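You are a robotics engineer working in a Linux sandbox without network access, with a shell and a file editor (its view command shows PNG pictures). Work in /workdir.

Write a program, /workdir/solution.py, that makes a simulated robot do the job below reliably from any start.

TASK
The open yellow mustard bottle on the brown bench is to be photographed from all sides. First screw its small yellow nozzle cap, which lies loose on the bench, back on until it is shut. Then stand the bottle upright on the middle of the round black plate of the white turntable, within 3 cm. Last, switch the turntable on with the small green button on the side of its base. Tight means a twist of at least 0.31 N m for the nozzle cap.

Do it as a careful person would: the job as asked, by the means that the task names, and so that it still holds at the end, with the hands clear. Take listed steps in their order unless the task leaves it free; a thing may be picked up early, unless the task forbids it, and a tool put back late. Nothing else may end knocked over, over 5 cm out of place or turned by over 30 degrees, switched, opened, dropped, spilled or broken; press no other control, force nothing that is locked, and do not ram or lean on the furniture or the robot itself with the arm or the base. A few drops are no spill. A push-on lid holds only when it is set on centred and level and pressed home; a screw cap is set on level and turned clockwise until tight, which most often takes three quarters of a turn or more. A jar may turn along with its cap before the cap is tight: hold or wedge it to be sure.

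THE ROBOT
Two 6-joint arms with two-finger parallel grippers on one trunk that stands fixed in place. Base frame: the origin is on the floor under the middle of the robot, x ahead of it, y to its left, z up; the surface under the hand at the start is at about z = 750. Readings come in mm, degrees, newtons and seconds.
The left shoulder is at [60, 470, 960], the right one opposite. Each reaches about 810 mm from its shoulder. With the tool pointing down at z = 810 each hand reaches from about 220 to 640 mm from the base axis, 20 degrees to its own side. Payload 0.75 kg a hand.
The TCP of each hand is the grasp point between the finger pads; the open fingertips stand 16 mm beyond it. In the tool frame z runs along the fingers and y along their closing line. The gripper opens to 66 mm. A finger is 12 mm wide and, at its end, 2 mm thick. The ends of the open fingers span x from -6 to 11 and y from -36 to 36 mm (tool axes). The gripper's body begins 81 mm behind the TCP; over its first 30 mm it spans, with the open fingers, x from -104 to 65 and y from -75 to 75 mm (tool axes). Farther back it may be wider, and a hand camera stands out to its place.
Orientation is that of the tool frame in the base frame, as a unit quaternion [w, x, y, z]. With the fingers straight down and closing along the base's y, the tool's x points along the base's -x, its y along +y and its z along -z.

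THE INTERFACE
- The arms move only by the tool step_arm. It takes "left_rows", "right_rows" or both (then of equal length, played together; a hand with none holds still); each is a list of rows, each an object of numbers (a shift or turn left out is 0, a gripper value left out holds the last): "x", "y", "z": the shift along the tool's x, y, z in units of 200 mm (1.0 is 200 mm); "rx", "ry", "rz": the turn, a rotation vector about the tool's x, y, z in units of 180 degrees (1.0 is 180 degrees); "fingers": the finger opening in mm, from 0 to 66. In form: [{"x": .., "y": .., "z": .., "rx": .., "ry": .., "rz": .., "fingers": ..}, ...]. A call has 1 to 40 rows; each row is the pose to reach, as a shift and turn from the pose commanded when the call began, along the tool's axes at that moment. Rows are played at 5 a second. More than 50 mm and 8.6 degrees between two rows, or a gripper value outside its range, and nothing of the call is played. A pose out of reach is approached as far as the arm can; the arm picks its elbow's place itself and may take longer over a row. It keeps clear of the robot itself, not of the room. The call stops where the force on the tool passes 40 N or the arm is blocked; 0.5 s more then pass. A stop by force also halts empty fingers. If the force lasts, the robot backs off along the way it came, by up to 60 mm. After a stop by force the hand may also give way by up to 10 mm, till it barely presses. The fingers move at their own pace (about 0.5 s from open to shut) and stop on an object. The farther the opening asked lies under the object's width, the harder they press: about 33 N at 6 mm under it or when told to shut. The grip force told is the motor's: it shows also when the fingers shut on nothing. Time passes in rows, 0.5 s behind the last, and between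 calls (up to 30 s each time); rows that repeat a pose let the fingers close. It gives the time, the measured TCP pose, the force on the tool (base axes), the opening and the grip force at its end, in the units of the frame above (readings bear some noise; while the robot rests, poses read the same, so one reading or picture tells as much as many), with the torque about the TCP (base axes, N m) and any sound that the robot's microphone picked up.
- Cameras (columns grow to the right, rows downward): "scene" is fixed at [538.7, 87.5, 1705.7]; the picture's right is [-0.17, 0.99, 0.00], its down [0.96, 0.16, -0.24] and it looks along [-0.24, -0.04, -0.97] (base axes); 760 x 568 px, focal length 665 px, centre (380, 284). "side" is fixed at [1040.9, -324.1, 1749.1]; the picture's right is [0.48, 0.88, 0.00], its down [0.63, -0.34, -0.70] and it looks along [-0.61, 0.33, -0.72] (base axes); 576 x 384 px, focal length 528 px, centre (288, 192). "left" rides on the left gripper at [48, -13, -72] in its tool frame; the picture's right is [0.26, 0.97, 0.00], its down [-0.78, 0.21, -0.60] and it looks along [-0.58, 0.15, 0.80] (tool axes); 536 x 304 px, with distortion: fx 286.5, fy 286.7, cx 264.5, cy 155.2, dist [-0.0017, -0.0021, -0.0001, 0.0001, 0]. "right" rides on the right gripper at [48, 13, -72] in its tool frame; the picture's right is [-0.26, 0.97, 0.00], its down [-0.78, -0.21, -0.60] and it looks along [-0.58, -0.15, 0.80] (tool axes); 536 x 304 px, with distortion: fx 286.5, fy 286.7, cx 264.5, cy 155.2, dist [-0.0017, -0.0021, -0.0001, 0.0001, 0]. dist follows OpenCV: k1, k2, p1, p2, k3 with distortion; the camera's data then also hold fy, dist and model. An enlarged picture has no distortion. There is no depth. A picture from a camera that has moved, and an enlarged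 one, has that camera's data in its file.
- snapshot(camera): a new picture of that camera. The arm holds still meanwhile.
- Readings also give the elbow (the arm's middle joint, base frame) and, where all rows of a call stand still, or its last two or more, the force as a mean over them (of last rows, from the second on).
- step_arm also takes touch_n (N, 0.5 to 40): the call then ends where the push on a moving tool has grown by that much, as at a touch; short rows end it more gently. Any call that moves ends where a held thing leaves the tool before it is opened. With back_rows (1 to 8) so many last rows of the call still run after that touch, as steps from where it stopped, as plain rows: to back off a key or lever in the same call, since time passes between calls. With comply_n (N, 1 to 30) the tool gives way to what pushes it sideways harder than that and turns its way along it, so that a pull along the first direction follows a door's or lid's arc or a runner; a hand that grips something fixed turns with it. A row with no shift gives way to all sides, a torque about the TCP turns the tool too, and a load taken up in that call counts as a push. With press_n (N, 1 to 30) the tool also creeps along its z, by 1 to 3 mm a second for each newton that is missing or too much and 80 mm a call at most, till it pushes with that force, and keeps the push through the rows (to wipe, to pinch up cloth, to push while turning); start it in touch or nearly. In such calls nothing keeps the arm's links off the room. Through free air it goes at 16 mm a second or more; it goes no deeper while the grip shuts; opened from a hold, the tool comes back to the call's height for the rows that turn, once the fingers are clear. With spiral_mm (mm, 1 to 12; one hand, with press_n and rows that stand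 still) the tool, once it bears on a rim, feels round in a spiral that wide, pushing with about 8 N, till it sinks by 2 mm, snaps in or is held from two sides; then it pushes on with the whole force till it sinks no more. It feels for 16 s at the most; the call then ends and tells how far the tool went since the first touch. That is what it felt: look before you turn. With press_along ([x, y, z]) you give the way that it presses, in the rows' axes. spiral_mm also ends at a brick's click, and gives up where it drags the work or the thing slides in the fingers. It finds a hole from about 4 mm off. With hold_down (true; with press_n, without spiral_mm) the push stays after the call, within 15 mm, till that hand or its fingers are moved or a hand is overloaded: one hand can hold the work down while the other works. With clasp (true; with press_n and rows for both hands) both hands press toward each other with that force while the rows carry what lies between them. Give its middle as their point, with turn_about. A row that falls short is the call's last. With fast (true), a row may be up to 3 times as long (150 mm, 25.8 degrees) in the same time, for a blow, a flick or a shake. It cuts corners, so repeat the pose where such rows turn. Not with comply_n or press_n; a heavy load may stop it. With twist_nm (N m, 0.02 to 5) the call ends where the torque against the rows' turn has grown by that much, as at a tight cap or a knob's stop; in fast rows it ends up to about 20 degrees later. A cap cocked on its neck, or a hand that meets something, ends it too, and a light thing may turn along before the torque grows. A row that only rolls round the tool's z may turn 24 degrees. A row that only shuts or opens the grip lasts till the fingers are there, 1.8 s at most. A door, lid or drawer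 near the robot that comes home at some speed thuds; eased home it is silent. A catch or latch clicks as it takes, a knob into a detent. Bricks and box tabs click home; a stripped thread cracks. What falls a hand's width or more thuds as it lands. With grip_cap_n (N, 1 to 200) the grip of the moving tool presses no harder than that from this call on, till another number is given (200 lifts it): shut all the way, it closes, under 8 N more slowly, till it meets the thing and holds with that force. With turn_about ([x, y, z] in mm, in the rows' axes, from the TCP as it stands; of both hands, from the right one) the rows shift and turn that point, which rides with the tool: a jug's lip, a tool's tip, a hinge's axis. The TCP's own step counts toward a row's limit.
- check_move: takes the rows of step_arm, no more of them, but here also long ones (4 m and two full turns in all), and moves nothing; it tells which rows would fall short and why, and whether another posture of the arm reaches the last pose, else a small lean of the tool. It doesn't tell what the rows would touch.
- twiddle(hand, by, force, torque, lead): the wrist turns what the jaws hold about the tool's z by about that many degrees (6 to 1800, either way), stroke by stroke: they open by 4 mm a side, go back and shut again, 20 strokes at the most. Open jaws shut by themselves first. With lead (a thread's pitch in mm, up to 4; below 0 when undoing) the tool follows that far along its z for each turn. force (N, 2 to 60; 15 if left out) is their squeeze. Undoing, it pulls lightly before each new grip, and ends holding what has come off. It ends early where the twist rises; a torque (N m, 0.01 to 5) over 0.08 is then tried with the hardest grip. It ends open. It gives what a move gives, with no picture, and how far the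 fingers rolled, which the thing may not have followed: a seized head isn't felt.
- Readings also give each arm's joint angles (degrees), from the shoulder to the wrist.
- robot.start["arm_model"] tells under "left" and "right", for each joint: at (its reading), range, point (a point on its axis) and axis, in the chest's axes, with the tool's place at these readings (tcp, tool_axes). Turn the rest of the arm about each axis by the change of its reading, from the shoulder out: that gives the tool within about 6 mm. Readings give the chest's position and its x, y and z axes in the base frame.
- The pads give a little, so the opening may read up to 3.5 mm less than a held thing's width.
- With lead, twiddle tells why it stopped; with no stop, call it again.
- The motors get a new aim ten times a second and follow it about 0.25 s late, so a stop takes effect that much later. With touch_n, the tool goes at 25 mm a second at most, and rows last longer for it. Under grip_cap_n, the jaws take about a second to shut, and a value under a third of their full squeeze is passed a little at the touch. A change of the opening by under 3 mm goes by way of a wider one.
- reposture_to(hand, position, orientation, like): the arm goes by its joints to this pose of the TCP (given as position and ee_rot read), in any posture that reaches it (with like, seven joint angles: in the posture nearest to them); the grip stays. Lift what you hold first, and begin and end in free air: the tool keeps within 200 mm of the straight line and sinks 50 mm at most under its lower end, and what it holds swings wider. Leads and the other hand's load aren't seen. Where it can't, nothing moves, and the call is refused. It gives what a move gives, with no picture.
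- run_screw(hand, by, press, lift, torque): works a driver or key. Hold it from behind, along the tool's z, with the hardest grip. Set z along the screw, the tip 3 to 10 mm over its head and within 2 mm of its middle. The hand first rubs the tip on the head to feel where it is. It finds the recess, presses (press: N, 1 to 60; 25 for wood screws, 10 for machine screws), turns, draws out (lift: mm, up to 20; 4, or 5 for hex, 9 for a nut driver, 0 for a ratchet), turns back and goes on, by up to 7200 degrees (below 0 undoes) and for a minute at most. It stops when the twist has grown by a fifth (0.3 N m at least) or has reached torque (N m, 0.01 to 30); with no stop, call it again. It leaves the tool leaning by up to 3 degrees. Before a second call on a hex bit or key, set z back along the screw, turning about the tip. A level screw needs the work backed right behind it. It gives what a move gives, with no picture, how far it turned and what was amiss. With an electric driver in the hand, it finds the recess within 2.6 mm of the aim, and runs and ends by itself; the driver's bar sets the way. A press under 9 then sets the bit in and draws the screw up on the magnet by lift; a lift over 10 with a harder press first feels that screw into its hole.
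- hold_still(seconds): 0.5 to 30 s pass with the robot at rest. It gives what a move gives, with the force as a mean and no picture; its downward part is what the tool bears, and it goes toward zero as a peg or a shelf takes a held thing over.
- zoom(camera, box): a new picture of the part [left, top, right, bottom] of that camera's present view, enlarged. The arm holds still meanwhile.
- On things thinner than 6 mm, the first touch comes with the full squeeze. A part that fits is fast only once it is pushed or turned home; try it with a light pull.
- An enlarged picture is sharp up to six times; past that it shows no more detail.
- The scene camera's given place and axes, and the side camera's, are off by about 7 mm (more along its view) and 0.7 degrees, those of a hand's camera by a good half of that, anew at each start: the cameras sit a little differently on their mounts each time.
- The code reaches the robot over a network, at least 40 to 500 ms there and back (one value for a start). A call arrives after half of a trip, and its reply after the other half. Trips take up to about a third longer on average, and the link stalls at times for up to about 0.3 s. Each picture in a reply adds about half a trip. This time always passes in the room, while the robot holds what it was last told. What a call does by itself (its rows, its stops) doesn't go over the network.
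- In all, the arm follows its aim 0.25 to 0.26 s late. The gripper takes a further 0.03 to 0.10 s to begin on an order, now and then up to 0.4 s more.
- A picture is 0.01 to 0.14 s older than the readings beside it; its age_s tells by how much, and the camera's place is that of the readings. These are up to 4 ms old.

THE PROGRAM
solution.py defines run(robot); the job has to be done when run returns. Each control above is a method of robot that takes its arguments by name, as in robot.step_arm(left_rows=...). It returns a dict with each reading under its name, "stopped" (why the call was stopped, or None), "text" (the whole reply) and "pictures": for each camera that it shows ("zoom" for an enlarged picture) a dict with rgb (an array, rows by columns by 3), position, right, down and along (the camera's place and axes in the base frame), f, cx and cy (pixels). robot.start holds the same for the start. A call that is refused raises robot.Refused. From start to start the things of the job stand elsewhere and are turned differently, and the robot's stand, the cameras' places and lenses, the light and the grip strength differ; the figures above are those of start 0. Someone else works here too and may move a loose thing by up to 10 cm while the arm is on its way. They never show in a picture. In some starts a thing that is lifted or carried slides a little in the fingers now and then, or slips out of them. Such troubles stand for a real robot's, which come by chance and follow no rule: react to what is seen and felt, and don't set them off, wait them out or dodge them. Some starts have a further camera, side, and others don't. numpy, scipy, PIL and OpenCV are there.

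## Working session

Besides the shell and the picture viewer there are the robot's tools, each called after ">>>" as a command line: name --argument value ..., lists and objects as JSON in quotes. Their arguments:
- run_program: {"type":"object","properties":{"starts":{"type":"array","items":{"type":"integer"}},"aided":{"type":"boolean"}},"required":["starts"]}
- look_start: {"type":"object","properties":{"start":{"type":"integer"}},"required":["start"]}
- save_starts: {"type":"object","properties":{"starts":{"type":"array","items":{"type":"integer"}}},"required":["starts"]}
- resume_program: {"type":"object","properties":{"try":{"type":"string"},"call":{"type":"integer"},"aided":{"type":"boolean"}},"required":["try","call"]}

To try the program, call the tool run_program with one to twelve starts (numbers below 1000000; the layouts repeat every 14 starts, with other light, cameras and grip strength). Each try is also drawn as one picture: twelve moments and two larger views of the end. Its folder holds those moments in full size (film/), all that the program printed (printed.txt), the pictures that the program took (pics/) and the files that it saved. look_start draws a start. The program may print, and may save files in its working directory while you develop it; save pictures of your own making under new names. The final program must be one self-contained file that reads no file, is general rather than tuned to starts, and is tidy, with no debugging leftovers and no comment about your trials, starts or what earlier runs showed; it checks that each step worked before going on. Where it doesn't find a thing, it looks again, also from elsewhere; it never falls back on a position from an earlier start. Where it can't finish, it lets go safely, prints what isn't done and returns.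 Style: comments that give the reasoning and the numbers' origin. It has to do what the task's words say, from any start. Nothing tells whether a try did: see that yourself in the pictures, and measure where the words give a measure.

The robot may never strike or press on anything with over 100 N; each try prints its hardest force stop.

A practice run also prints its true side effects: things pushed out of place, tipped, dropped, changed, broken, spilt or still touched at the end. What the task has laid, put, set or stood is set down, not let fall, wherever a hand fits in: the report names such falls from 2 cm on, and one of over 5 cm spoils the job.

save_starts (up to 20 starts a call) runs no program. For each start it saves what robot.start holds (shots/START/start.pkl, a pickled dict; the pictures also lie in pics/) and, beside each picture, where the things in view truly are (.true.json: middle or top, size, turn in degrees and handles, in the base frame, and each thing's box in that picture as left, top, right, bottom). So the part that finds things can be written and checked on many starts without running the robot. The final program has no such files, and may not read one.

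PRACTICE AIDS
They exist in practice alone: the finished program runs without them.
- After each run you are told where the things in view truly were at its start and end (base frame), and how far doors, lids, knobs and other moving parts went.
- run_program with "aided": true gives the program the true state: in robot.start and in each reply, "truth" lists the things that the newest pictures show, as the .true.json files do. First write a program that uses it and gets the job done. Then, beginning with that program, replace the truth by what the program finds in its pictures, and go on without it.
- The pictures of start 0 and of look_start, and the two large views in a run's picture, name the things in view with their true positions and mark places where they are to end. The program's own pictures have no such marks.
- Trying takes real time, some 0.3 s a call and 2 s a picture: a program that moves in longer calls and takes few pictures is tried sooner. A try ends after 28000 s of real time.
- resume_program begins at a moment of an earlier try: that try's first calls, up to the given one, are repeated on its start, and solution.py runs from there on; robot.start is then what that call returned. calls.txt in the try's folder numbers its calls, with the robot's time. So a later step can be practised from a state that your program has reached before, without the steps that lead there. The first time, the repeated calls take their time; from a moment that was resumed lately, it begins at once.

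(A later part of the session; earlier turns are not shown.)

```bash
cd /workdir && cat src/a_*.py src/b_*.py
```

```text
"""Screw the nozzle cap on the mustard bottle, stand the bottle on the turntable and switch the turntable on.

The job is a loop: park the hands, survey the bench from afar, take the one step that is due.

1. If the two hands cannot both get at the bottle where it stands, one of them moves it to where they can.
2. The left hand holds the bottle down on the bench while the right sets the cap on and screws it tight.
3. One hand stands the bottle on the middle of the plate.
4. One hand presses the green button. The job ends when the bottle is seen to go round.

A step that goes wrong raises Setback: loads are set down, the hands withdraw and the loop looks again.
Things are located by fitting their outlines, roughly by a fixed camera and finely by that of the hand that goes for them.

Units are mm, degrees, N and N m. A pose is a position and a rotation matrix, in the base frame unless said otherwise.
"""

from collections import Counter
from contextlib import suppress
from functools import cached_property
from itertools import product

import cv2
import numpy as np
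from scipy.optimize import least_squares
from scipy.spatial.transform import Rotation

# ---------------------------------------------------------------- frames

UP = np.array([0.0, 0.0, 1.0])
BENCH_Z = 750.0  # as given with the robot


def turn(axis, degrees):
    """Rotation matrix about the x (0), y (1) or z (2) axis."""
    c, s = np.cos(np.radians(degrees)), np.sin(np.radians(degrees))
    i, j = (axis + 1) % 3, (axis + 2) % 3
    m = np.eye(3)
    m[i, i], m[i, j], m[j, i], m[j, j] = c, -s, s, c
    return m


def from_rotvec(degrees):
    return Rotation.from_rotvec(degrees, degrees=True).as_matrix()


def to_rotvec(matrix):
    return Rotation.from_matrix(matrix).as_rotvec(degrees=True)


def between(axes, other):
    """The angle between two orientations."""
    return np.linalg.norm(to_rotvec(axes @ other.T))


def swing(a, b):
    """The smallest rotation that takes direction a to direction b."""
    axis = np.cross(a, b)
    sine = np.linalg.norm(axis)
    return from_rotvec(axis / max(sine, 1e-12) * np.degrees(np.arctan2(sine, np.dot(a, b))))


def path(start, end, step, degrees, least=1):
    """The poses along the straight way from one pose to another, at most that many mm and degrees apart."""
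    shift, twist = end[0] - start[0], to_rotvec(end[1] @ start[1].T)
    count = max(least, int(np.ceil(max(np.linalg.norm(shift) / step, np.linalg.norm(twist) / degrees))))
    return [(start[0] + share * shift, from_rotvec(share * twist) @ start[1]) for share in np.arange(1, count + 1) / count]


def wrap(degrees, period=360.0):
    """The same angle, nearest to zero."""
    return (degrees + period / 2) % period - period / 2


def bearing(vector):
    """The heading of a vector: its angle from x toward y."""
    return np.degrees(np.arctan2(vector[1], vector[0]))


def level(heading):
    """Horizontal unit vector of that heading."""
    return turn(2, heading)[:, 0]


def tool_axes(heading, pitch):
    """Tool pointing `pitch` below level along `heading`, closing sideways, camera underneath."""
    return turn(2, heading) @ turn(1, pitch - 90) @ np.diag([-1.0, 1.0, -1.0])


# ---------------------------------------------------------------- arm kinematics

# Shoulders, link lengths and the upper arm's crank are those of robot.start["arm_model"].
SHOULDER = {"left": np.array([60.0, 470.0, 960.0]), "right": np.array([60.0, -470.0, 960.0])}
SENSE = {"left": -1.0, "right": 1.0}  # the left arm's base and rolls count the other way round
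UPPER_ARM, FOREARM, HAND, CRANK = 305.9, 300.0, 199.7, 11.23
FLANGE = np.array([[0.0, 0.0, 1.0], [0.0, 1.0, 0.0], [-1.0, 0.0, 0.0]])  # the tool's axes in those of the last link


def forward(hand, q):
    """TCP pose for the joints base, shoulder, elbow, forearm roll, wrist pitch, wrist roll."""
    base = turn(2, SENSE[hand] * q[0])
    elbow = SHOULDER[hand] + UPPER_ARM * (base @ turn(1, q[1] + CRANK - 90))[:, 0]
    forearm = base @ turn(1, q[1] + q[2] - 90)
    axes = forearm @ turn(0, SENSE[hand] * q[3]) @ turn(1, q[4]) @ turn(0, SENSE[hand] * q[5]) @ FLANGE
    return elbow + FOREARM * forearm[:, 0] + HAND * axes[:, 2], axes


def postures(hand, position, axes):
    """The joints for a TCP pose with the wrist pitched either way; out of reach the elbow comes out straight."""
    wrist = position - HAND * axes[:, 2] - SHOULDER[hand]
    bend = np.arccos(np.clip((wrist @ wrist - UPPER_ARM**2 - FOREARM**2) / (2 * UPPER_ARM * FOREARM), -1, 1))
    rise = np.arctan2(wrist[2], np.hypot(*wrist[:2]))
    rise += np.arctan2(FOREARM * np.sin(bend), UPPER_ARM + FOREARM * np.cos(bend))
    heading, shoulder, elbow = bearing(wrist), 90 - CRANK - np.degrees(rise), np.degrees(bend) + CRANK
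    m = (turn(2, heading) @ turn(1, shoulder + elbow - 90)).T @ axes @ FLANGE.T
    roll, spin = bearing([-m[2, 0], m[1, 0]]), bearing([m[0, 2], m[0, 1]])
    pitch = np.degrees(np.arccos(np.clip(m[0, 0], -1, 1)))
    s = SENSE[hand]
    return [np.array([s * heading, shoulder, elbow, s * wrap(roll + flip), sign * pitch, s * wrap(spin + flip)])
            for flip, sign in ((0, 1), (180, -1))]


def inverse(hand, position, axes, near=np.zeros(6)):
    """The posture whose forearm roll is nearest to that of `near`."""
    return min(postures(hand, position, axes), key=lambda q: abs(q[3] - near[3]))


def alike(hand, pose, joints):
    """The posture whose wrist is pitched the same way as in these joints."""
    return postures(hand, *pose)[int(joints[4] < 0)]


# ---------------------------------------------------------------- moving an arm

# Friction lets each joint rest anywhere in a band round its command. These are the bands' half widths in
# degrees, found by reversing one joint at a time; the shoulder's is worth 9 mm of height at the hand.
HALF_BAND = np.array([0.18, 1.0, 0.5, 0.15, 0.3, 0.15])
SAG = np.array([0.0, -1.0, -0.3, 0.0, 0.0, 0.0])  # the bands' middles, as command minus reading
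LOAD_BAND, LOAD_SAG = np.outer((0.4, -1.1), np.eye(6)[1])  # what the full bottle adds to the two at the shoulder
PAD_X = 3.0  # the fingertips' pads span tool x from -1 to 9


class Setback(Exception):
    """A step did not work; the hands withdraw and the job goes on from a fresh look."""


class Session:
    """The robot and its newest readings."""

    def __init__(self, robot):
        self.robot = robot
        self.readings = robot.start

    def call(self, control, **arguments):
        try:
            reply = getattr(self.robot, control)(**arguments)
        except self.robot.Refused as refusal:
            raise Setback(f"{control} was refused: {refusal}") from refusal
        if "left_position" in reply:
            self.readings = reply
        return reply

    def heard(self, sound):
        return sound in self.readings["text"]

    def view(self, camera, shift=(0.0, 0.0, 0.0)):
        return View(self.call("snapshot", camera=camera)["pictures"][camera], shift)


class Arm:
    """One arm, moved to poses as its motors read them, with the joints' friction allowed for."""

    def __init__(self, session, hand):
        self.session, self.hand = session, hand
        self.command = self.pose
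        self.sag, self.band, self.loaded = SAG, HALF_BAND, False

    def read(self, name):
        return self.session.readings[f"{self.hand}_{name}"]

    @property
    def pose(self):
        w, x, y, z = self.read("ee_rot")
        return np.array(self.read("position")), Rotation.from_quat([x, y, z, w]).as_matrix()

    @property
    def joints(self):
        """The six joints at the pose read; the third of the seven angles that the robot tells is always zero."""
        return inverse(self.hand, *self.pose, near=np.delete(self.read("joint angles"), 2))

    @property
    def lag(self):
        """Each joint's command less its reading."""
        q = self.joints
        return wrap(inverse(self.hand, *self.command, near=q) - q)

    def play(self, poses, fingers=None, **options):
        """Command these poses as rows; returns why the call was stopped, or None."""
        steps = [self.command]
        for pose in poses:
            steps += path(steps[-1], pose, 48, 8.3)  # just within a row's limits
        for first in range(1, len(steps), 20):  # 20 rows turn less than the 180 degrees that a rotation vector holds
            origin, axes = self.command
            rows = []
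            for position, orientation in steps[first:first + 20]:
                shift, twist = axes.T @ (position - origin) / 200, to_rotvec(axes.T @ orientation) / 180
                rows.append(dict(zip(("x", "y", "z", "rx", "ry", "rz"), map(float, (*shift, *twist)))))
                if fingers is not None:
                    rows[-1]["fingers"] = float(fingers)
            stopped = self.session.call("step_arm", **{f"{self.hand}_rows": rows}, **options)["stopped"]
            if stopped:
                self.command = self.pose
                return stopped
            self.command = (position, orientation)
        return None

    def move(self, position, axes, step=30.0, free=True, **options):
        """Go in a straight line, `step` mm a row, each joint's command led by its friction band.

        `free` is false where the load drags on the bench, for then the joints' lag tells nothing of their friction.
        """
        q = before = self.joints
        side = np.clip((self.lag - self.sag) / self.band, -1, 1)
        poses = []
        for pose in path(self.pose, (position, axes), step, 5, least=2):
            ahead = inverse(self.hand, *pose, q)
            side = np.clip(side + wrap(ahead - q) / self.band, -1, 1)
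            q = ahead
            poses.append(forward(self.hand, q + self.sag + side * self.band))
        stopped = self.play(poses + poses[-1:], **options)
        if free and not stopped:
            self.learn(before)
        return stopped

    def learn(self, before):
        """A joint that has just slid rests at its band's edge, which tells where the band lies."""
        q, lag = self.joints, self.lag
        moved = wrap(q - before)
        sag = np.where(abs(moved) > 1.0, lag - np.sign(moved) * self.band, self.sag)
        self.sag = np.clip(sag, lag - 1.3 * self.band, lag + 1.3 * self.band)
        if abs(q[4]) < 15:  # with the wrist straight its two rolls cannot be told apart
            self.sag[[3, 5]] = 0.0

    def bear(self, loaded):
        """Reckon with the bottle's weight from now on, or no longer."""
        self.sag = self.sag + (loaded - self.loaded) * LOAD_SAG
        self.band, self.loaded = HALF_BAND + loaded * LOAD_BAND, loaded

    def nudge(self, shift, twist=(0.0, 0.0, 0.0), **options):
        """Shift and turn the command itself (base axes): small steps that do not jerk a stuck joint loose."""
        origin, axes = self.command
        poses = path(self.command, (origin + shift, from_rotvec(twist) @ axes), 6, 3, least=2)
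        return self.play(poses + poses[-1:], **options)

    def roll(self, degrees, step, **options):
        """Turn clockwise, as the hand looks, about the line through the middle of the pads, `step` degrees a row."""
        origin, axes = self.command
        count = int(np.ceil(abs(degrees) / step))
        turned = [axes @ turn(2, degrees * row / count) for row in range(1, count + 1)]
        return self.play([(origin + PAD_X * (axes - new)[:, 0], new) for new in turned], **options)

    def relax(self):
        """Command the middle of every joint's band, so the arm neither pushes nor moves when it lets go."""
        goal, goal_axes = forward(self.hand, self.joints + self.sag)
        return self.nudge(goal - self.command[0], to_rotvec(goal_axes @ self.command[1].T))

    def repose(self, position, axes, joints):
        """Swing to a pose in free air, in the posture of these joints; returns why it did not get there, or None."""
        x, y, z, w = Rotation.from_matrix(axes).as_quat()
        like, before = np.insert(joints, 2, 0.0), self.joints
        try:
            stopped = self.session.call("reposture_to", hand=self.hand, position=[float(v) for v in position],
                                        orientation=[float(v) for v in (w, x, y, z)], like=[float(v) for v in like])["stopped"]
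        except Setback as refusal:
            return f"{refusal}; nothing moved"
        if not stopped:
            self.command = np.array(position, float), axes
            self.learn(before)
        elif "nothing moved" not in stopped:
            self.command = self.pose
        return stopped

    def fingers(self, opening, **options):
        """Set the opening and wait for it; returns the opening reached."""
        self.play([self.command] * 4, fingers=opening, **options)
        return self.read("opening")
```

```bash
cd /workdir && cat src/c_*.py src/d_*.py
```

```text
# ---------------------------------------------------------------- pictures

class View:
    """A picture with its camera; pixel (0, 0) covers the square from 0 to 1."""

    def __init__(self, picture, shift=(0.0, 0.0, 0.0)):
        rgb = np.asarray(picture["rgb"], np.float32)
        # A camera's white lies anywhere from 200 to 255; the brightest red is made 255, so that glare always looks the same.
        self.rgb = rgb * np.float32(255 / max(np.percentile(cv2.GaussianBlur(rgb[..., 0], (0, 0), 1.5), 99.9), 170))
        self.size = np.array(self.rgb.shape[1::-1])
        self.axes = np.stack([picture["right"], picture["down"], picture["along"]], axis=1).astype(float)
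        self.origin = np.asarray(picture["position"], float) + shift
        self.f = np.array([picture["f"], picture.get("fy", picture["f"])], float)
        self.centre = np.array([picture["cx"], picture["cy"]], float)
        self.k1, self.k2 = picture["dist"][:2] if picture.get("dist") is not None else (0.0, 0.0)

    def stretch(self, flat):
        """The lens's radial distortion, held still beyond the picture's corners."""
        r2 = np.minimum((flat**2).sum(-1, keepdims=True), 2.0)
        return 1 + self.k1 * r2 + self.k2 * r2**2

    def project(self, points):
        local = (points - self.origin) @ self.axes
        flat = local[..., :2] / np.maximum(local[..., 2:], 1.0)
        return self.centre + self.f * flat * self.stretch(flat)

    def rays(self, pixels):
        flat = (np.asarray(pixels, float) - self.centre) / self.f
        flat = flat / self.stretch(flat / self.stretch(flat))
        rays = np.concatenate([flat, np.ones_like(flat[..., :1])], axis=-1) @ self.axes.T
        return rays / np.linalg.norm(rays, axis=-1, keepdims=True)

    def at_height(self, pixels, z):
        """Where the pixels' rays meet the level plane at that height."""
        rays = self.rays(pixels)
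        return self.origin + rays * (z - self.origin[2]) / np.minimum(rays[..., 2:], -1e-3)

    def scale(self, point):
        """Pixels per mm at that point."""
        return self.f[0] / max((point - self.origin) @ self.axes[:, 2], 1.0)

    def shows(self, points, margin=0.0):
        pixels = self.project(points)
        return ((pixels > margin) & (pixels < self.size - margin)).all(-1)

    @cached_property
    def yellow(self):
        """The mask of the yellow plastic."""
        red, green, blue = cv2.GaussianBlur(self.rgb, (0, 0), 0.7).transpose(2, 0, 1)
        # The hue is 0 for red and 1 for pure yellow: 0.7 to 0.85 on the plastic and, by the same camera, 0.25 less on the bench.
        hue, strong = (green - blue) / np.maximum(red - blue, 1), (red - blue) / np.maximum(red, 1)
        sure = (red > 0.95 * green) & (red > 45) & (strong > 0.5) & ((hue - 0.5) * strong > 0.14)
        # Overexposed it pales toward white: the red stops rising, anywhere from 225 on, and the green catches up.
        sure |= (red > 225) & (green > np.minimum(0.965 * red, 235)) & (green - (red + blue) / 2 > 17)
        unclipped = sure & (red < 250)
        usual, light = (np.median(hue[unclipped]), np.median(red[unclipped])) if unclipped.sum() > 30 else (0.8, 200)
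        # A sheen pales it but keeps its hue; such pixels count where they join on to sure ones.
        likely = hue > np.where(red < 250, min(usual, 0.8) - 0.12, min(usual, 0.72) - 0.04)
        likely &= hue < np.where(red < 205, usual + 0.15, 1.06)
        likely &= (strong > np.interp(red / light, (0.6, 1.1), (0.55, 0.25))) & (red > 0.45 * light)
        labels = cv2.connectedComponents(cv2.morphologyEx((sure | likely).astype(np.uint8), cv2.MORPH_OPEN, np.ones((3, 3))))[1]
        mask = (np.bincount(labels[sure & (labels > 0)], minlength=labels.max() + 1) > 20)[labels].astype(np.uint8)
        # White is glare on the plastic in narrow gaps of the mask, and wherever the mask makes up most of its border.
        white = (red > 225) & (green > 222)
        white[[0, -1]] = white[:, [0, -1]] = mask[[0, -1]] = mask[:, [0, -1]] = 0  # the frame counts as border too
        count, labels = cv2.connectedComponents((white & (mask == 0)).astype(np.uint8))
        border = (cv2.dilate(labels.astype(np.float32), np.ones((5, 5))) * (labels == 0)).astype(int).ravel()
        glare = np.bincount(border, mask.ravel(), count) > 0.5 * np.bincount(border, minlength=count)
        mask |= white & (glare[labels] | cv2.morphologyEx(mask, cv2.MORPH_CLOSE, np.ones((13, 13))))
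        cv2.drawContours(mask, blobs(mask, 30), -1, 1, cv2.FILLED)  # over label and mouth
        return mask


def sample(image, pixels):
    """The image's values at these places, which must have two or three axes."""
    places = np.asarray(pixels, np.float32).reshape(len(pixels), -1, 2) - 0.5
    values = cv2.remap(image, places, None, cv2.INTER_LINEAR, borderMode=cv2.BORDER_REPLICATE)
    return values.reshape(np.shape(pixels)[:-1] + image.shape[2:])


def blobs(mask, least):
    """The outer contours of the mask's parts of at least that area, largest first."""
    found = cv2.findContours(mask, cv2.RETR_EXTERNAL, cv2.CHAIN_APPROX_NONE)[0]
    return sorted((c for c in found if cv2.contourArea(c) >= least), key=cv2.contourArea, reverse=True)


def outline(view, contour, count=160):
    """Points on a yellow blob's own edge, to a fraction of a pixel; not where a finger or the frame cuts it."""
    ring = contour[:, 0].astype(float) + 0.5
    tangent = np.roll(ring, -3, axis=0) - np.roll(ring, 3, axis=0)
    outward = tangent[:, ::-1] * [-1, 1] / np.maximum(np.linalg.norm(tangent, axis=1, keepdims=True), 1e-6)
    pick = np.unique(np.linspace(0, len(ring) - 1, count).astype(int))
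    ring, outward = ring[pick], outward[pick]
    steps = np.linspace(-3.5, 4.5, 33)
    across = ring[:, None] + steps[:, None] * outward[:, None]
    colours = sample(view.rgb, across)
    # Green over red and blue tells yellow from brown, red over blue yellow from a green wall, blue over red glare
    # from brown. The clearest of the three is used.
    mixes = np.moveaxis(colours @ np.array([[-0.5, 0.25, -0.2], [1.0, 0.0, 0.0], [-0.5, -0.25, 0.2]]), -1, 0)
    contrast = mixes[..., :6].mean(-1) - mixes[..., -6:].mean(-1)
    profile = mixes[contrast.argmax(0), np.arange(len(ring))]
    inside, outside = profile[:, :6].mean(1), profile[:, -6:].mean(1)
    share = np.clip((profile - outside[:, None]) / np.maximum(inside - outside, 1.0)[:, None], 0, 1)
    points = ring + (steps[0] + (share.sum(1) - 0.5) * (steps[1] - steps[0]))[:, None] * outward
    light = colours[:, [0, -4]].max(-1)
    free = light[:, 1] > 0.3 * light[:, 0]  # the black fingers are mostly under a third as bright as the plastic
    return points[free & (inside - outside > 10) & ((ring > 4) & (ring < view.size - 4)).all(1)]


# ---------------------------------------------------------------- shapes

class Solid:
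    """A union of upright parts, each given as rows of height, half length, half width and squareness."""

    def __init__(self, *parts):
        self.parts = [np.array(part, float).T for part in parts]
        self.height = max(part[0, -1] for part in self.parts)
        self.radius = np.hypot(self.height / 2, max(part[1].max() for part in self.parts))

    def middle(self, pose):
        return pose[0] + pose[1][:, 2] * self.height / 2

    @cached_property
    def filling(self):
        """Points scattered evenly through the solid."""
        points = np.random.default_rng(0).uniform(-1, 1, (3000, 3)) * self.radius + UP * self.height / 2
        return points[self.distance(points) < -1]

    def distance(self, points):
        """Roughly the distance outside the surface; zero exactly on it."""
        x, y, z = abs(points[..., 0]) + 1e-6, abs(points[..., 1]) + 1e-6, points[..., 2]
        radius, nearest = np.hypot(x, y), np.inf
        for heights, *columns in self.parts:
            length, width, power = (np.interp(z, heights, column) for column in columns)
            side = radius * (1 - ((x / length) ** power + (y / width) ** power) ** (-1 / power))
            nearest = np.minimum(nearest, np.maximum(side, np.maximum(heights[0] - z, z - heights[-1])))
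        return nearest

    def graze(self, pose, origin, rays):
        """By what angle (radians) each ray passes outside the solid; below zero it goes through it."""
        start, rays = (origin - pose[0]) @ pose[1], rays @ pose[1]
        depth, span = rays @ (UP * self.height / 2 - start), self.radius
        for count in (33, 9, 7):
            depths = depth[:, None] + np.linspace(-span, span, count)
            distance = self.distance(start + depths[..., None] * rays[:, None])
            depth, span = depths[np.arange(len(rays)), distance.argmin(1)], 2 * span / (count - 1)
        return distance.min(1) / np.maximum(depth, 40.0)


class Toppled(Solid):
    """A solid tipped over toward x by that angle, about the point `pivot` of its axis, which ends up at half its new height."""

    def __init__(self, solid, degrees, pivot, height):
        self.solid, self.axes, self.pivot = solid, turn(1, degrees), pivot
        self.height, self.radius = height, solid.height - pivot

    def distance(self, points):
        return self.solid.distance((points - UP * self.height / 2) @ self.axes + UP * self.pivot)


def round_part(*rows):
    """A part of a Solid from rows of height and radius."""
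    return [(z, radius, radius, 2.0) for z, radius in rows]


def moved(pose, change, height):
    """The pose shifted by change[:3] and turned by change[3:] about its axis' point at that height."""
    axes = from_rotvec(change[3:]) @ pose[1]
    return pose[0] + change[:3] + height * (pose[1][:, 2] - axes[:, 2]), axes


def robust_fit(misses, doubt, scales, inner=1.0):
    """Gauss-Newton on misses (px) with a Cauchy loss of falling scale, held to zero by a prior of spread `doubt`.

    Misses below zero are judged on `inner` times that scale.
    """
    x, prior = np.zeros(len(doubt)), 1 / np.asarray(doubt, float) ** 2
    for scale in scales:
        miss = misses(x)
        slope = np.stack([(misses(x + step) - miss) / 0.1 for step in 0.1 * np.eye(len(x))], axis=1)
        # Neighbouring edge points err together, so each counts as a tenth of a measurement.
        weight = 0.1 / (scale**2 + (miss / np.where(miss < 0, inner, 1.0)) ** 2)
        x -= np.linalg.solve(slope.T @ (slope * weight[:, None]) + np.diag(prior), slope.T @ (weight * miss) + prior * x)
    return x


def misfit(view, points, solid, pose):
    """How unevenly, in pixels, the solid's outline misses the points; blur alone would widen or narrow it evenly."""
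    return np.clip(view.f[0] * solid.graze(pose, view.origin, view.rays(points)), -2.5, 2.5).std()


def fit_outline(view, points, *things, coarse=12.0):
    """Poses at which the things' joint silhouette runs through the points, and the share of these that it meets.

    Each thing is a solid, a guess of its pose and the doubt of that guess (3 in mm, 3 in degrees). `coarse` is how
    many mm the guessed outline may be off.
    """
    rays = view.rays(points)

    def poses(changes):
        return [moved(guess, change, solid.height / 2) for (solid, guess, _), change in zip(things, changes.reshape(-1, 6))]

    def misses(changes):
        angles = [solid.graze(pose, view.origin, rays) for (solid, _, _), pose in zip(things, poses(changes))]
        return view.f[0] * np.min(angles, axis=0)

    # Labels, glare and fingers only ever bite into the outline, so points inside it are trusted less.
    solid, guess, _ = things[-1]
    per_mm = view.scale(solid.middle(guess))
    scales = np.maximum(per_mm * np.r_[np.geomspace(coarse, 0.4, 10), 0.4, 0.4], 0.6)
    changes = robust_fit(misses, np.concatenate([doubt for _, _, doubt in things]), scales, inner=0.6)
    return poses(changes), np.mean(abs(misses(changes)) < 2.5 * scales[-1])


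# ---------------------------------------------------------------- the things of the job

# Both shapes were fitted to the things' outlines in pictures from all sides; z counts from the foot.
BOTTLE = Solid([(0, 42.4, 23.3, 2.86), (3, 44.3, 25.3, 2.86), (8, 45.3, 26.1, 2.86), (16, 45.6, 26.4, 2.86),
                (28, 45.3, 26.4, 2.86), (42, 43.7, 25.4, 2.86), (56, 41.9, 24.6, 2.86), (70, 41.6, 24.4, 2.87),
                (84, 43.3, 24.9, 2.87), (98, 45.1, 26.3, 2.81), (110, 44.6, 26.3, 2.76), (120, 43.3, 25.9, 2.72),
                (128, 40.9, 24.3, 2.72), (135, 36.8, 21.8, 2.72), (141, 29.1, 19.2, 2.33), (146, 22.0, 17.6, 2.0),
                (149, 18.0, 16.7, 2.0)], round_part((100, 15.4), (160, 15.4)))
CAP = Solid(round_part((0, 18.3), (10.8, 18.5), (11.8, 18.3)), round_part((10, 12.5), (16.5, 12.5)),
            round_part((10, 10.0), (20, 10.0), (23, 9.3), (26, 7.9), (29, 6.4), (33, 4.5), (34, 3.8)))
SEAT_DEPTH, SHUT_DEPTH = 5.0, 8.0  # how far the cap reaches down over the neck, set on and shut, as the hand camera sees it
SHUT_BOTTLE = Solid(*(part.T for part in BOTTLE.parts), *(part.T + (BOTTLE.height - SHUT_DEPTH, 0, 0, 0) for part in CAP.parts))
SKIRT = 6.0  # the height of the middle of the cap's skirt, where the fingers take it
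FALLEN_CAP = Toppled(CAP, 123.0, SKIRT, 37.0)  # on its skirt's edge and its nozzle's tip, as follows from the shape

# The turntable's own measures: its plate on top of a square white base, 190 mm a side.
PLATE_Z, PLATE_RADIUS, BASE_Z = BENCH_Z + 47, 88.0, BENCH_Z + 36
BUTTON = np.array([-99.0, -58.0, -28.0])  # the middle of the button's face from that of the plate, x into the face
BUTTON_WIDTH, BUTTON_HEIGHT = 19.5, 15.0


def spread(across, height, lean, spin):
    """A pose's doubt: mm sideways and in height, degrees of lean and about the upright."""
    return np.array([across, across, height, lean, lean, spin], float)


def standing(place, heading=0.0, z=BENCH_Z):
    """The pose of a thing that stands upright there."""
    return np.array([place[0], place[1], z]), turn(2, heading)


def area(view, contour, z):
    """A blob's area in square mm, were it at that height."""
    return cv2.contourArea(contour) / view.scale(view.at_height(contour[:, 0].mean(0), z)) ** 2


def yellow_share(view, solid, pose):
    """How much of the solid's silhouette is yellow, of what is in the picture and not behind something black."""
    points = pose[0] + solid.filling @ pose[1].T
    pixels = view.project(points[view.shows(points)])
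    if len(pixels) < 10:
        return 0.0
    mask = view.yellow.copy()
    for blob in blobs(mask, 30):  # label and glare count as bottle
        cv2.fillConvexPoly(mask, cv2.convexHull(blob), 1)
    yellow, light = sample(mask, pixels) > 0, sample(view.rgb, pixels).max(-1)
    seen = yellow | (light > 0.45 * np.median(light[yellow])) if yellow.any() else ~yellow
    return float(yellow[seen].mean())


def warm_share(view, solid, pose):
    """How much of the solid's silhouette may be yellow plastic in any light, from brown shade to sheen."""
    pixels = (np.indices((40, 24)).reshape(2, -1).T + 0.5) * view.size / (40, 24)
    red, green, blue = sample(view.rgb, pixels).T
    warm = ((blue < 0.62 * red) & (green < 1.05 * red)) | ((red > 235) & (blue < 0.9 * red))
    inside = solid.graze(pose, view.origin, view.rays(pixels)) < -0.05
    return (warm & inside).sum() / max(inside.sum(), 1)


def onto(view, solid, pose, blob):
    """The pose shifted across the view until as much of the solid as is in the picture lies on the blob."""
    moments = cv2.moments(blob)
    ray = view.rays(np.array([moments["m10"], moments["m01"]]) / moments["m00"] + 0.5)
    for _ in range(4):
        points = pose[0] + solid.filling @ pose[1].T
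        shown = view.shows(points)
        middle = points[shown].mean(0) if shown.any() else points.mean(0)
        pose = pose[0] + view.origin + ray * np.linalg.norm(middle - view.origin) - middle, pose[1]
    return pose


def find_near(view, solid, guess, doubt):
    """The pose of a yellow thing near `guess`, or of the likeliest blob elsewhere, or None.

    A true fit meets well over half of the outline and is yellow nearly all over; the limits leave room for glare.
    """
    size, found = (solid.radius * view.scale(solid.middle(guess))) ** 2, []
    for blob in blobs(view.yellow, 0.15 * size)[:3]:
        points = outline(view, blob)
        if len(points) < 25:
            continue
        for start in (guess, onto(view, solid, guess, blob)):
            (pose,), share = fit_outline(view, points, (solid, start, doubt), coarse=solid.radius / 7)
            sound = pose[1][2, 2] > np.cos(np.radians(15)) and abs(pose[0][2] - guess[0][2]) < 50
            if sound and share > 0.4 and yellow_share(view, solid, pose) > 0.7:
                # The bottle's round end, cut by the frame, fits the cap as well as the cap does; the nearer fit is believed.
                found.append((share - 0.1 * np.linalg.norm((pose[0] - guess[0]) / doubt[:3]), pose))
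    dfit(view, solid, found, guess, doubt)  # DEV
    return max(found, key=lambda fit: fit[0])[1] if found else None


def find_button(view, guess):
    """The pose of the green button's face, x pointing into it, near `guess`, or None. Its width tells its distance."""
    across, down = np.meshgrid(np.arange(-130, 130, 0.25), np.arange(60, -60, -0.25))
    plane = guess[0] + np.dstack([0 * across, across, down]) @ guess[1].T
    red, green, blue = cv2.GaussianBlur(sample(view.rgb, view.project(plane)), (0, 0), 1.5).transpose(2, 0, 1) + 1
    # By the light's colour it has 1.2 to 1.5 times as much green as red or blue, and the base round it two thirds of that.
    greenness = view.shows(plane, 2) * green / np.maximum(red, blue)
    mask = greenness > np.clip(0.82 * cv2.GaussianBlur(greenness, (0, 0), 10).max(), 1.02, 1.2)
    for blob in blobs(mask.astype(np.uint8), 120 / 0.25**2):
        corners = cv2.boxPoints(cv2.minAreaRect(blob))
        low = corners[np.argsort(corners[:, 1])[2:]]  # the lower edge is the face's own; over the upper one its top shows
        width, area = np.linalg.norm(low[0] - low[1]) / 4, cv2.contourArea(blob) / 16
        # It is a nearly square block that fills its box; its width here errs as much as the guess's distance, by up to half.
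        if 14 < width < 30 and 0.65 < area / width**2 < 1.1 and cv2.contourArea(blob) > 0.85 * cv2.contourArea(corners):
            edge = sample(plane.astype(np.float32), low.mean(0)[None] + 0.5)[0]
            dbutton(view, width, area)  # DEV
            return view.origin + (edge - view.origin) * BUTTON_WIDTH / width + BUTTON_HEIGHT / 2 * UP, guess[1]
    return None


# ---------------------------------------------------------------- the hand cameras' mounts

def mount_error(views):
    """How far a hand camera truly sits from its given place, from the open fingers' edges; the views are in tool axes.

    Before a dark background the struts inside a finger can pass for its edges, so it takes more than one background.
    """
    # A fingertip's edges as a line of corners, measured in hand camera pictures: far side, end, near side.
    corners = np.array([(-5.1, 33, -9), (-0.8, 33, 16), (9.1, 33, 16), (9.0, 35, 16), (14.4, 39, -4)])
    points, outward = [], []
    for side, first in product((-1, 1), (0, 1, 3)):
        ends = corners[first:first + 2] * (1, side, 1)
        points.append(ends[0] + np.linspace(0.15, 0.85, 10)[:, None] * (ends[1] - ends[0]))
        along = side * np.diff(views[0].project(ends), axis=0)[0]
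        outward.append(np.tile(along[::-1] * (1, -1) / np.linalg.norm(along), (10, 1)))
    points, outward, error = np.concatenate(points), np.concatenate(outward), np.zeros(3)
    lights = [np.log(cv2.GaussianBlur(view.rgb.max(-1), (0, 0), 1.0) + 10) for view in views]
    for step, count, reach in ((1.2, 12, 3.0), (0.3, 6, 1.5)):  # out to 14 mm, over three times the stated error
        errors = error + step * (np.indices([2 * count + 1] * 3).reshape(3, -1).T - count)
        pixels = views[0].project(points - errors[:, None])
        contrasts = [sample(light, pixels + reach * outward) - sample(light, pixels - reach * outward) for light in lights]
        error = errors[np.clip(contrasts, -0.2, 0.5).mean((0, 2)).argmax()]
    return error


# ---------------------------------------------------------------- the bench from above

CELL = 2.0  # mm, about a pixel of a fixed camera
# From the robot's platform to beyond the hands' reach.
GRID = np.stack(np.meshgrid(np.arange(180, 800, CELL), np.arange(-560, 560, CELL), indexing="ij"), axis=-1)


def from_above(view, z):
    """The picture laid out on the level plane at that height, and where it has any content."""
    points = np.dstack([GRID, np.full(GRID.shape[:2], z)])
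    return sample(view.rgb, view.project(points)), view.shows(points)


def disc(radius):
    size = 2 * int(radius / CELL) + 1
    return cv2.getStructuringElement(cv2.MORPH_ELLIPSE, (size, size))


def ring_points(centre, radius, z, count=72):
    """Points on level circles, by angle and radius."""
    angles = np.linspace(0, 2 * np.pi, count, endpoint=False)[:, None]
    radius = np.atleast_1d(radius)
    return np.stack([centre[0] + radius * np.cos(angles), centre[1] + radius * np.sin(angles), z + 0 * radius * angles], axis=-1)


def turntable_at(view, centre):
    """The pose of the plate's top, its x across one of the base's sides, if there is a turntable about there."""
    # The plate's edge is where the picture brightens most along each spoke; half the spokes must agree on one circle.
    radii = PLATE_RADIUS + np.arange(-12, 12.1, 0.5)
    rays = ring_points(centre, radii, PLATE_Z)
    rise = np.gradient(cv2.GaussianBlur(np.log(sample(view.rgb[..., 0], view.project(rays)) + 10), (7, 1), 0), axis=1)
    edge = rays[np.arange(len(rays)), rise.argmax(1), :2]
    fit = least_squares(lambda c: np.linalg.norm(edge - c[:2], axis=1) - c[2], [*centre, PLATE_RADIUS], loss="cauchy")
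    if np.mean(abs(fit.fun) < 3) < 0.5 or abs(fit.x[2] - PLATE_RADIUS) > 7:
        return None
    # The base's corners are the only things round the plate that are bright in blue, at every 90 degrees.
    blue = sample(view.rgb[..., 2], view.project(ring_points(fit.x, np.arange(102, 122, 3.0), BASE_Z, 180))).mean(1)
    waves = np.fft.fft(blue)
    if abs(waves[4]) < 0.12 * abs(waves[0]):
        return None
    return standing(fit.x, wrap(-np.degrees(np.angle(waves[4])) / 4 - 45, 90), PLATE_Z)


def find_turntable(view):
    """The turntable at one of the likeliest dark discs, or None."""
    rgb, seen = from_above(view, PLATE_Z)
    # The plate is dark and both the base and the bench are bright in red.
    distance = np.hypot(*(np.indices((101, 101)) - 50)) * CELL
    inner, outer = abs(distance - PLATE_RADIUS + 12) < 4, abs(distance - PLATE_RADIUS - 7) < 4
    response = seen * cv2.filter2D(np.log(rgb[..., 0] + 10), -1, outer / outer.sum() - inner / inner.sum())
    for _ in range(6):  # the robot's own round feet and joints are dark discs too
        centre = GRID[np.unravel_index(response.argmax(), seen.shape)]
        plate = turntable_at(view, centre)
        if plate is not None:
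            return plate
        response[np.linalg.norm(GRID - centre, axis=-1) < 40] = 0
    return None


def find_bench(view):
    """The bench's outline (a convex contour in mm) and the spots of it that something hides."""
    rgb, seen = from_above(view, BENCH_Z)
    red, green, blue = cv2.GaussianBlur(rgb, (0, 0), 1.0).transpose(2, 0, 1) + 1
    # Wood has 0.6 to 0.8 as much green as red and under 0.6 as much blue; floor, robot and white cloth have more blue.
    brown = seen & (green > 0.5 * red) & (green < 0.87 * red) & (blue < 0.66 * red) & (red > 40)
    if brown.any():  # in warm light the floor passes for brown too, but the bench is most of it
        brown &= blue / red < np.percentile((blue / red)[brown], 35) + 0.11
    parts = blobs(cv2.morphologyEx(brown.astype(np.uint8), cv2.MORPH_OPEN, disc(10)), 20000 / CELL**2)
    if not parts:
        return None, np.empty((0, 2))
    hull = cv2.convexHull(np.concatenate(parts))
    inside = cv2.erode(cv2.fillConvexPoly(np.zeros(seen.shape, np.uint8), hull, 1), disc(8)) > 0
    other = cv2.morphologyEx((inside & seen & ~brown).astype(np.uint8), cv2.MORPH_OPEN, disc(8))
    return (GRID[0, 0] + CELL * hull[:, 0, ::-1]).astype(np.float32), GRID[::6, ::6][other[::6, ::6] > 0]


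def yellow_parts(view, mask, least, z):
    """The mask's blobs of at least that many square mm that lie over the bench's part of the room."""
    places = [(blob, view.at_height(blob[:, 0].mean(0) + 0.5, z)) for blob in blobs(mask, 30)]
    return [(blob, place) for blob, place in places
            if (place[:2] > GRID[0, 0]).all() and (place[:2] < GRID[-1, -1]).all() and area(view, blob, z) > least]


def find_bottle(view, solid, plate):
    """The pose of the bottle standing upright on the bench or on the plate, or None."""
    # From above it covers 4300 square mm, from any other side more.
    for blob, _ in yellow_parts(view, view.yellow, 2500, BENCH_Z + 95)[:3]:
        points, pixel = outline(view, blob), blob[:, 0].mean(0) + 0.5
        on_plate = np.linalg.norm((view.at_height(pixel, PLATE_Z + 95) - plate[0])[:2]) < PLATE_RADIUS
        floor = PLATE_Z if on_plate else BENCH_Z
        if len(points) < 30:
            continue
        place = view.at_height(pixel, floor + 95)
        for height, lean in ((0.1, 0.5), (10, 4)):  # as a fixed camera errs, and as one on a hand does
            fits = [fit_outline(view, points, (solid, standing(place, heading, floor), spread(30, height, lean, 30)))
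                    for heading in (0, 60, 120)]
            (pose,), share = max(fits, key=lambda fit: fit[1])
            if share > 0.5 and yellow_share(view, solid, pose) > 0.7:
                return standing(pose[0], heading_of(pose), floor)
    return None


def without(view, mask, solid, pose, margin):
    """The mask less the solid's silhouette, widened by that many mm."""
    pixels = np.stack([columns, rows], axis=1) + 0.5
    covered = view.f[0] * solid.graze(pose, view.origin, view.rays(pixels)) < margin * view.scale(solid.middle(pose))
    mask = mask.copy()
    mask[rows[covered], columns[covered]] = 0
    return cv2.morphologyEx(mask, cv2.MORPH_OPEN, np.ones((3, 3), np.uint8))


def fit_cap(view, points, shape, guess):
    """The misfit of the cap in that shape, the share of the points that its outline meets, and its pose."""
    (pose,), share = fit_outline(view, points, (shape, guess, spread(10, 0.1, 0.5, 10)), coarse=5)
    return misfit(view, points, shape, pose), share, pose


def find_cap(view, solid, bottle):
    """The shape and pose of the cap, upright or fallen over, on the bench beside that bottle; else two Nones."""
    mask = without(view, view.yellow, solid, bottle, 3.0)
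    # From above it covers 1075 square mm, from the side 820.
    for blob, place in yellow_parts(view, mask, 450, BENCH_Z + 12):
        points = outline(view, blob)
        if area(view, blob, BENCH_Z + 12) > 1800 or len(points) < 16:
            continue
        shape, fit = CAP, fit_cap(view, points, CAP, standing(place))
        # Upright it fits to 0.35 px. From some sides the two shapes look much alike, so the fallen one has to fit far better.
        if fit[0] > 0.45:
            fits = [fit_cap(view, points, FALLEN_CAP, standing(place, heading)) for heading in range(0, 360, 20)]
            fallen = min(fits, key=lambda other: other[0])
            if 1.8 * fallen[0] < fit[0]:
                shape, fit = FALLEN_CAP, fallen
        if fit[1] > 0.5:
            return shape, fit[2]
    return None, None
```

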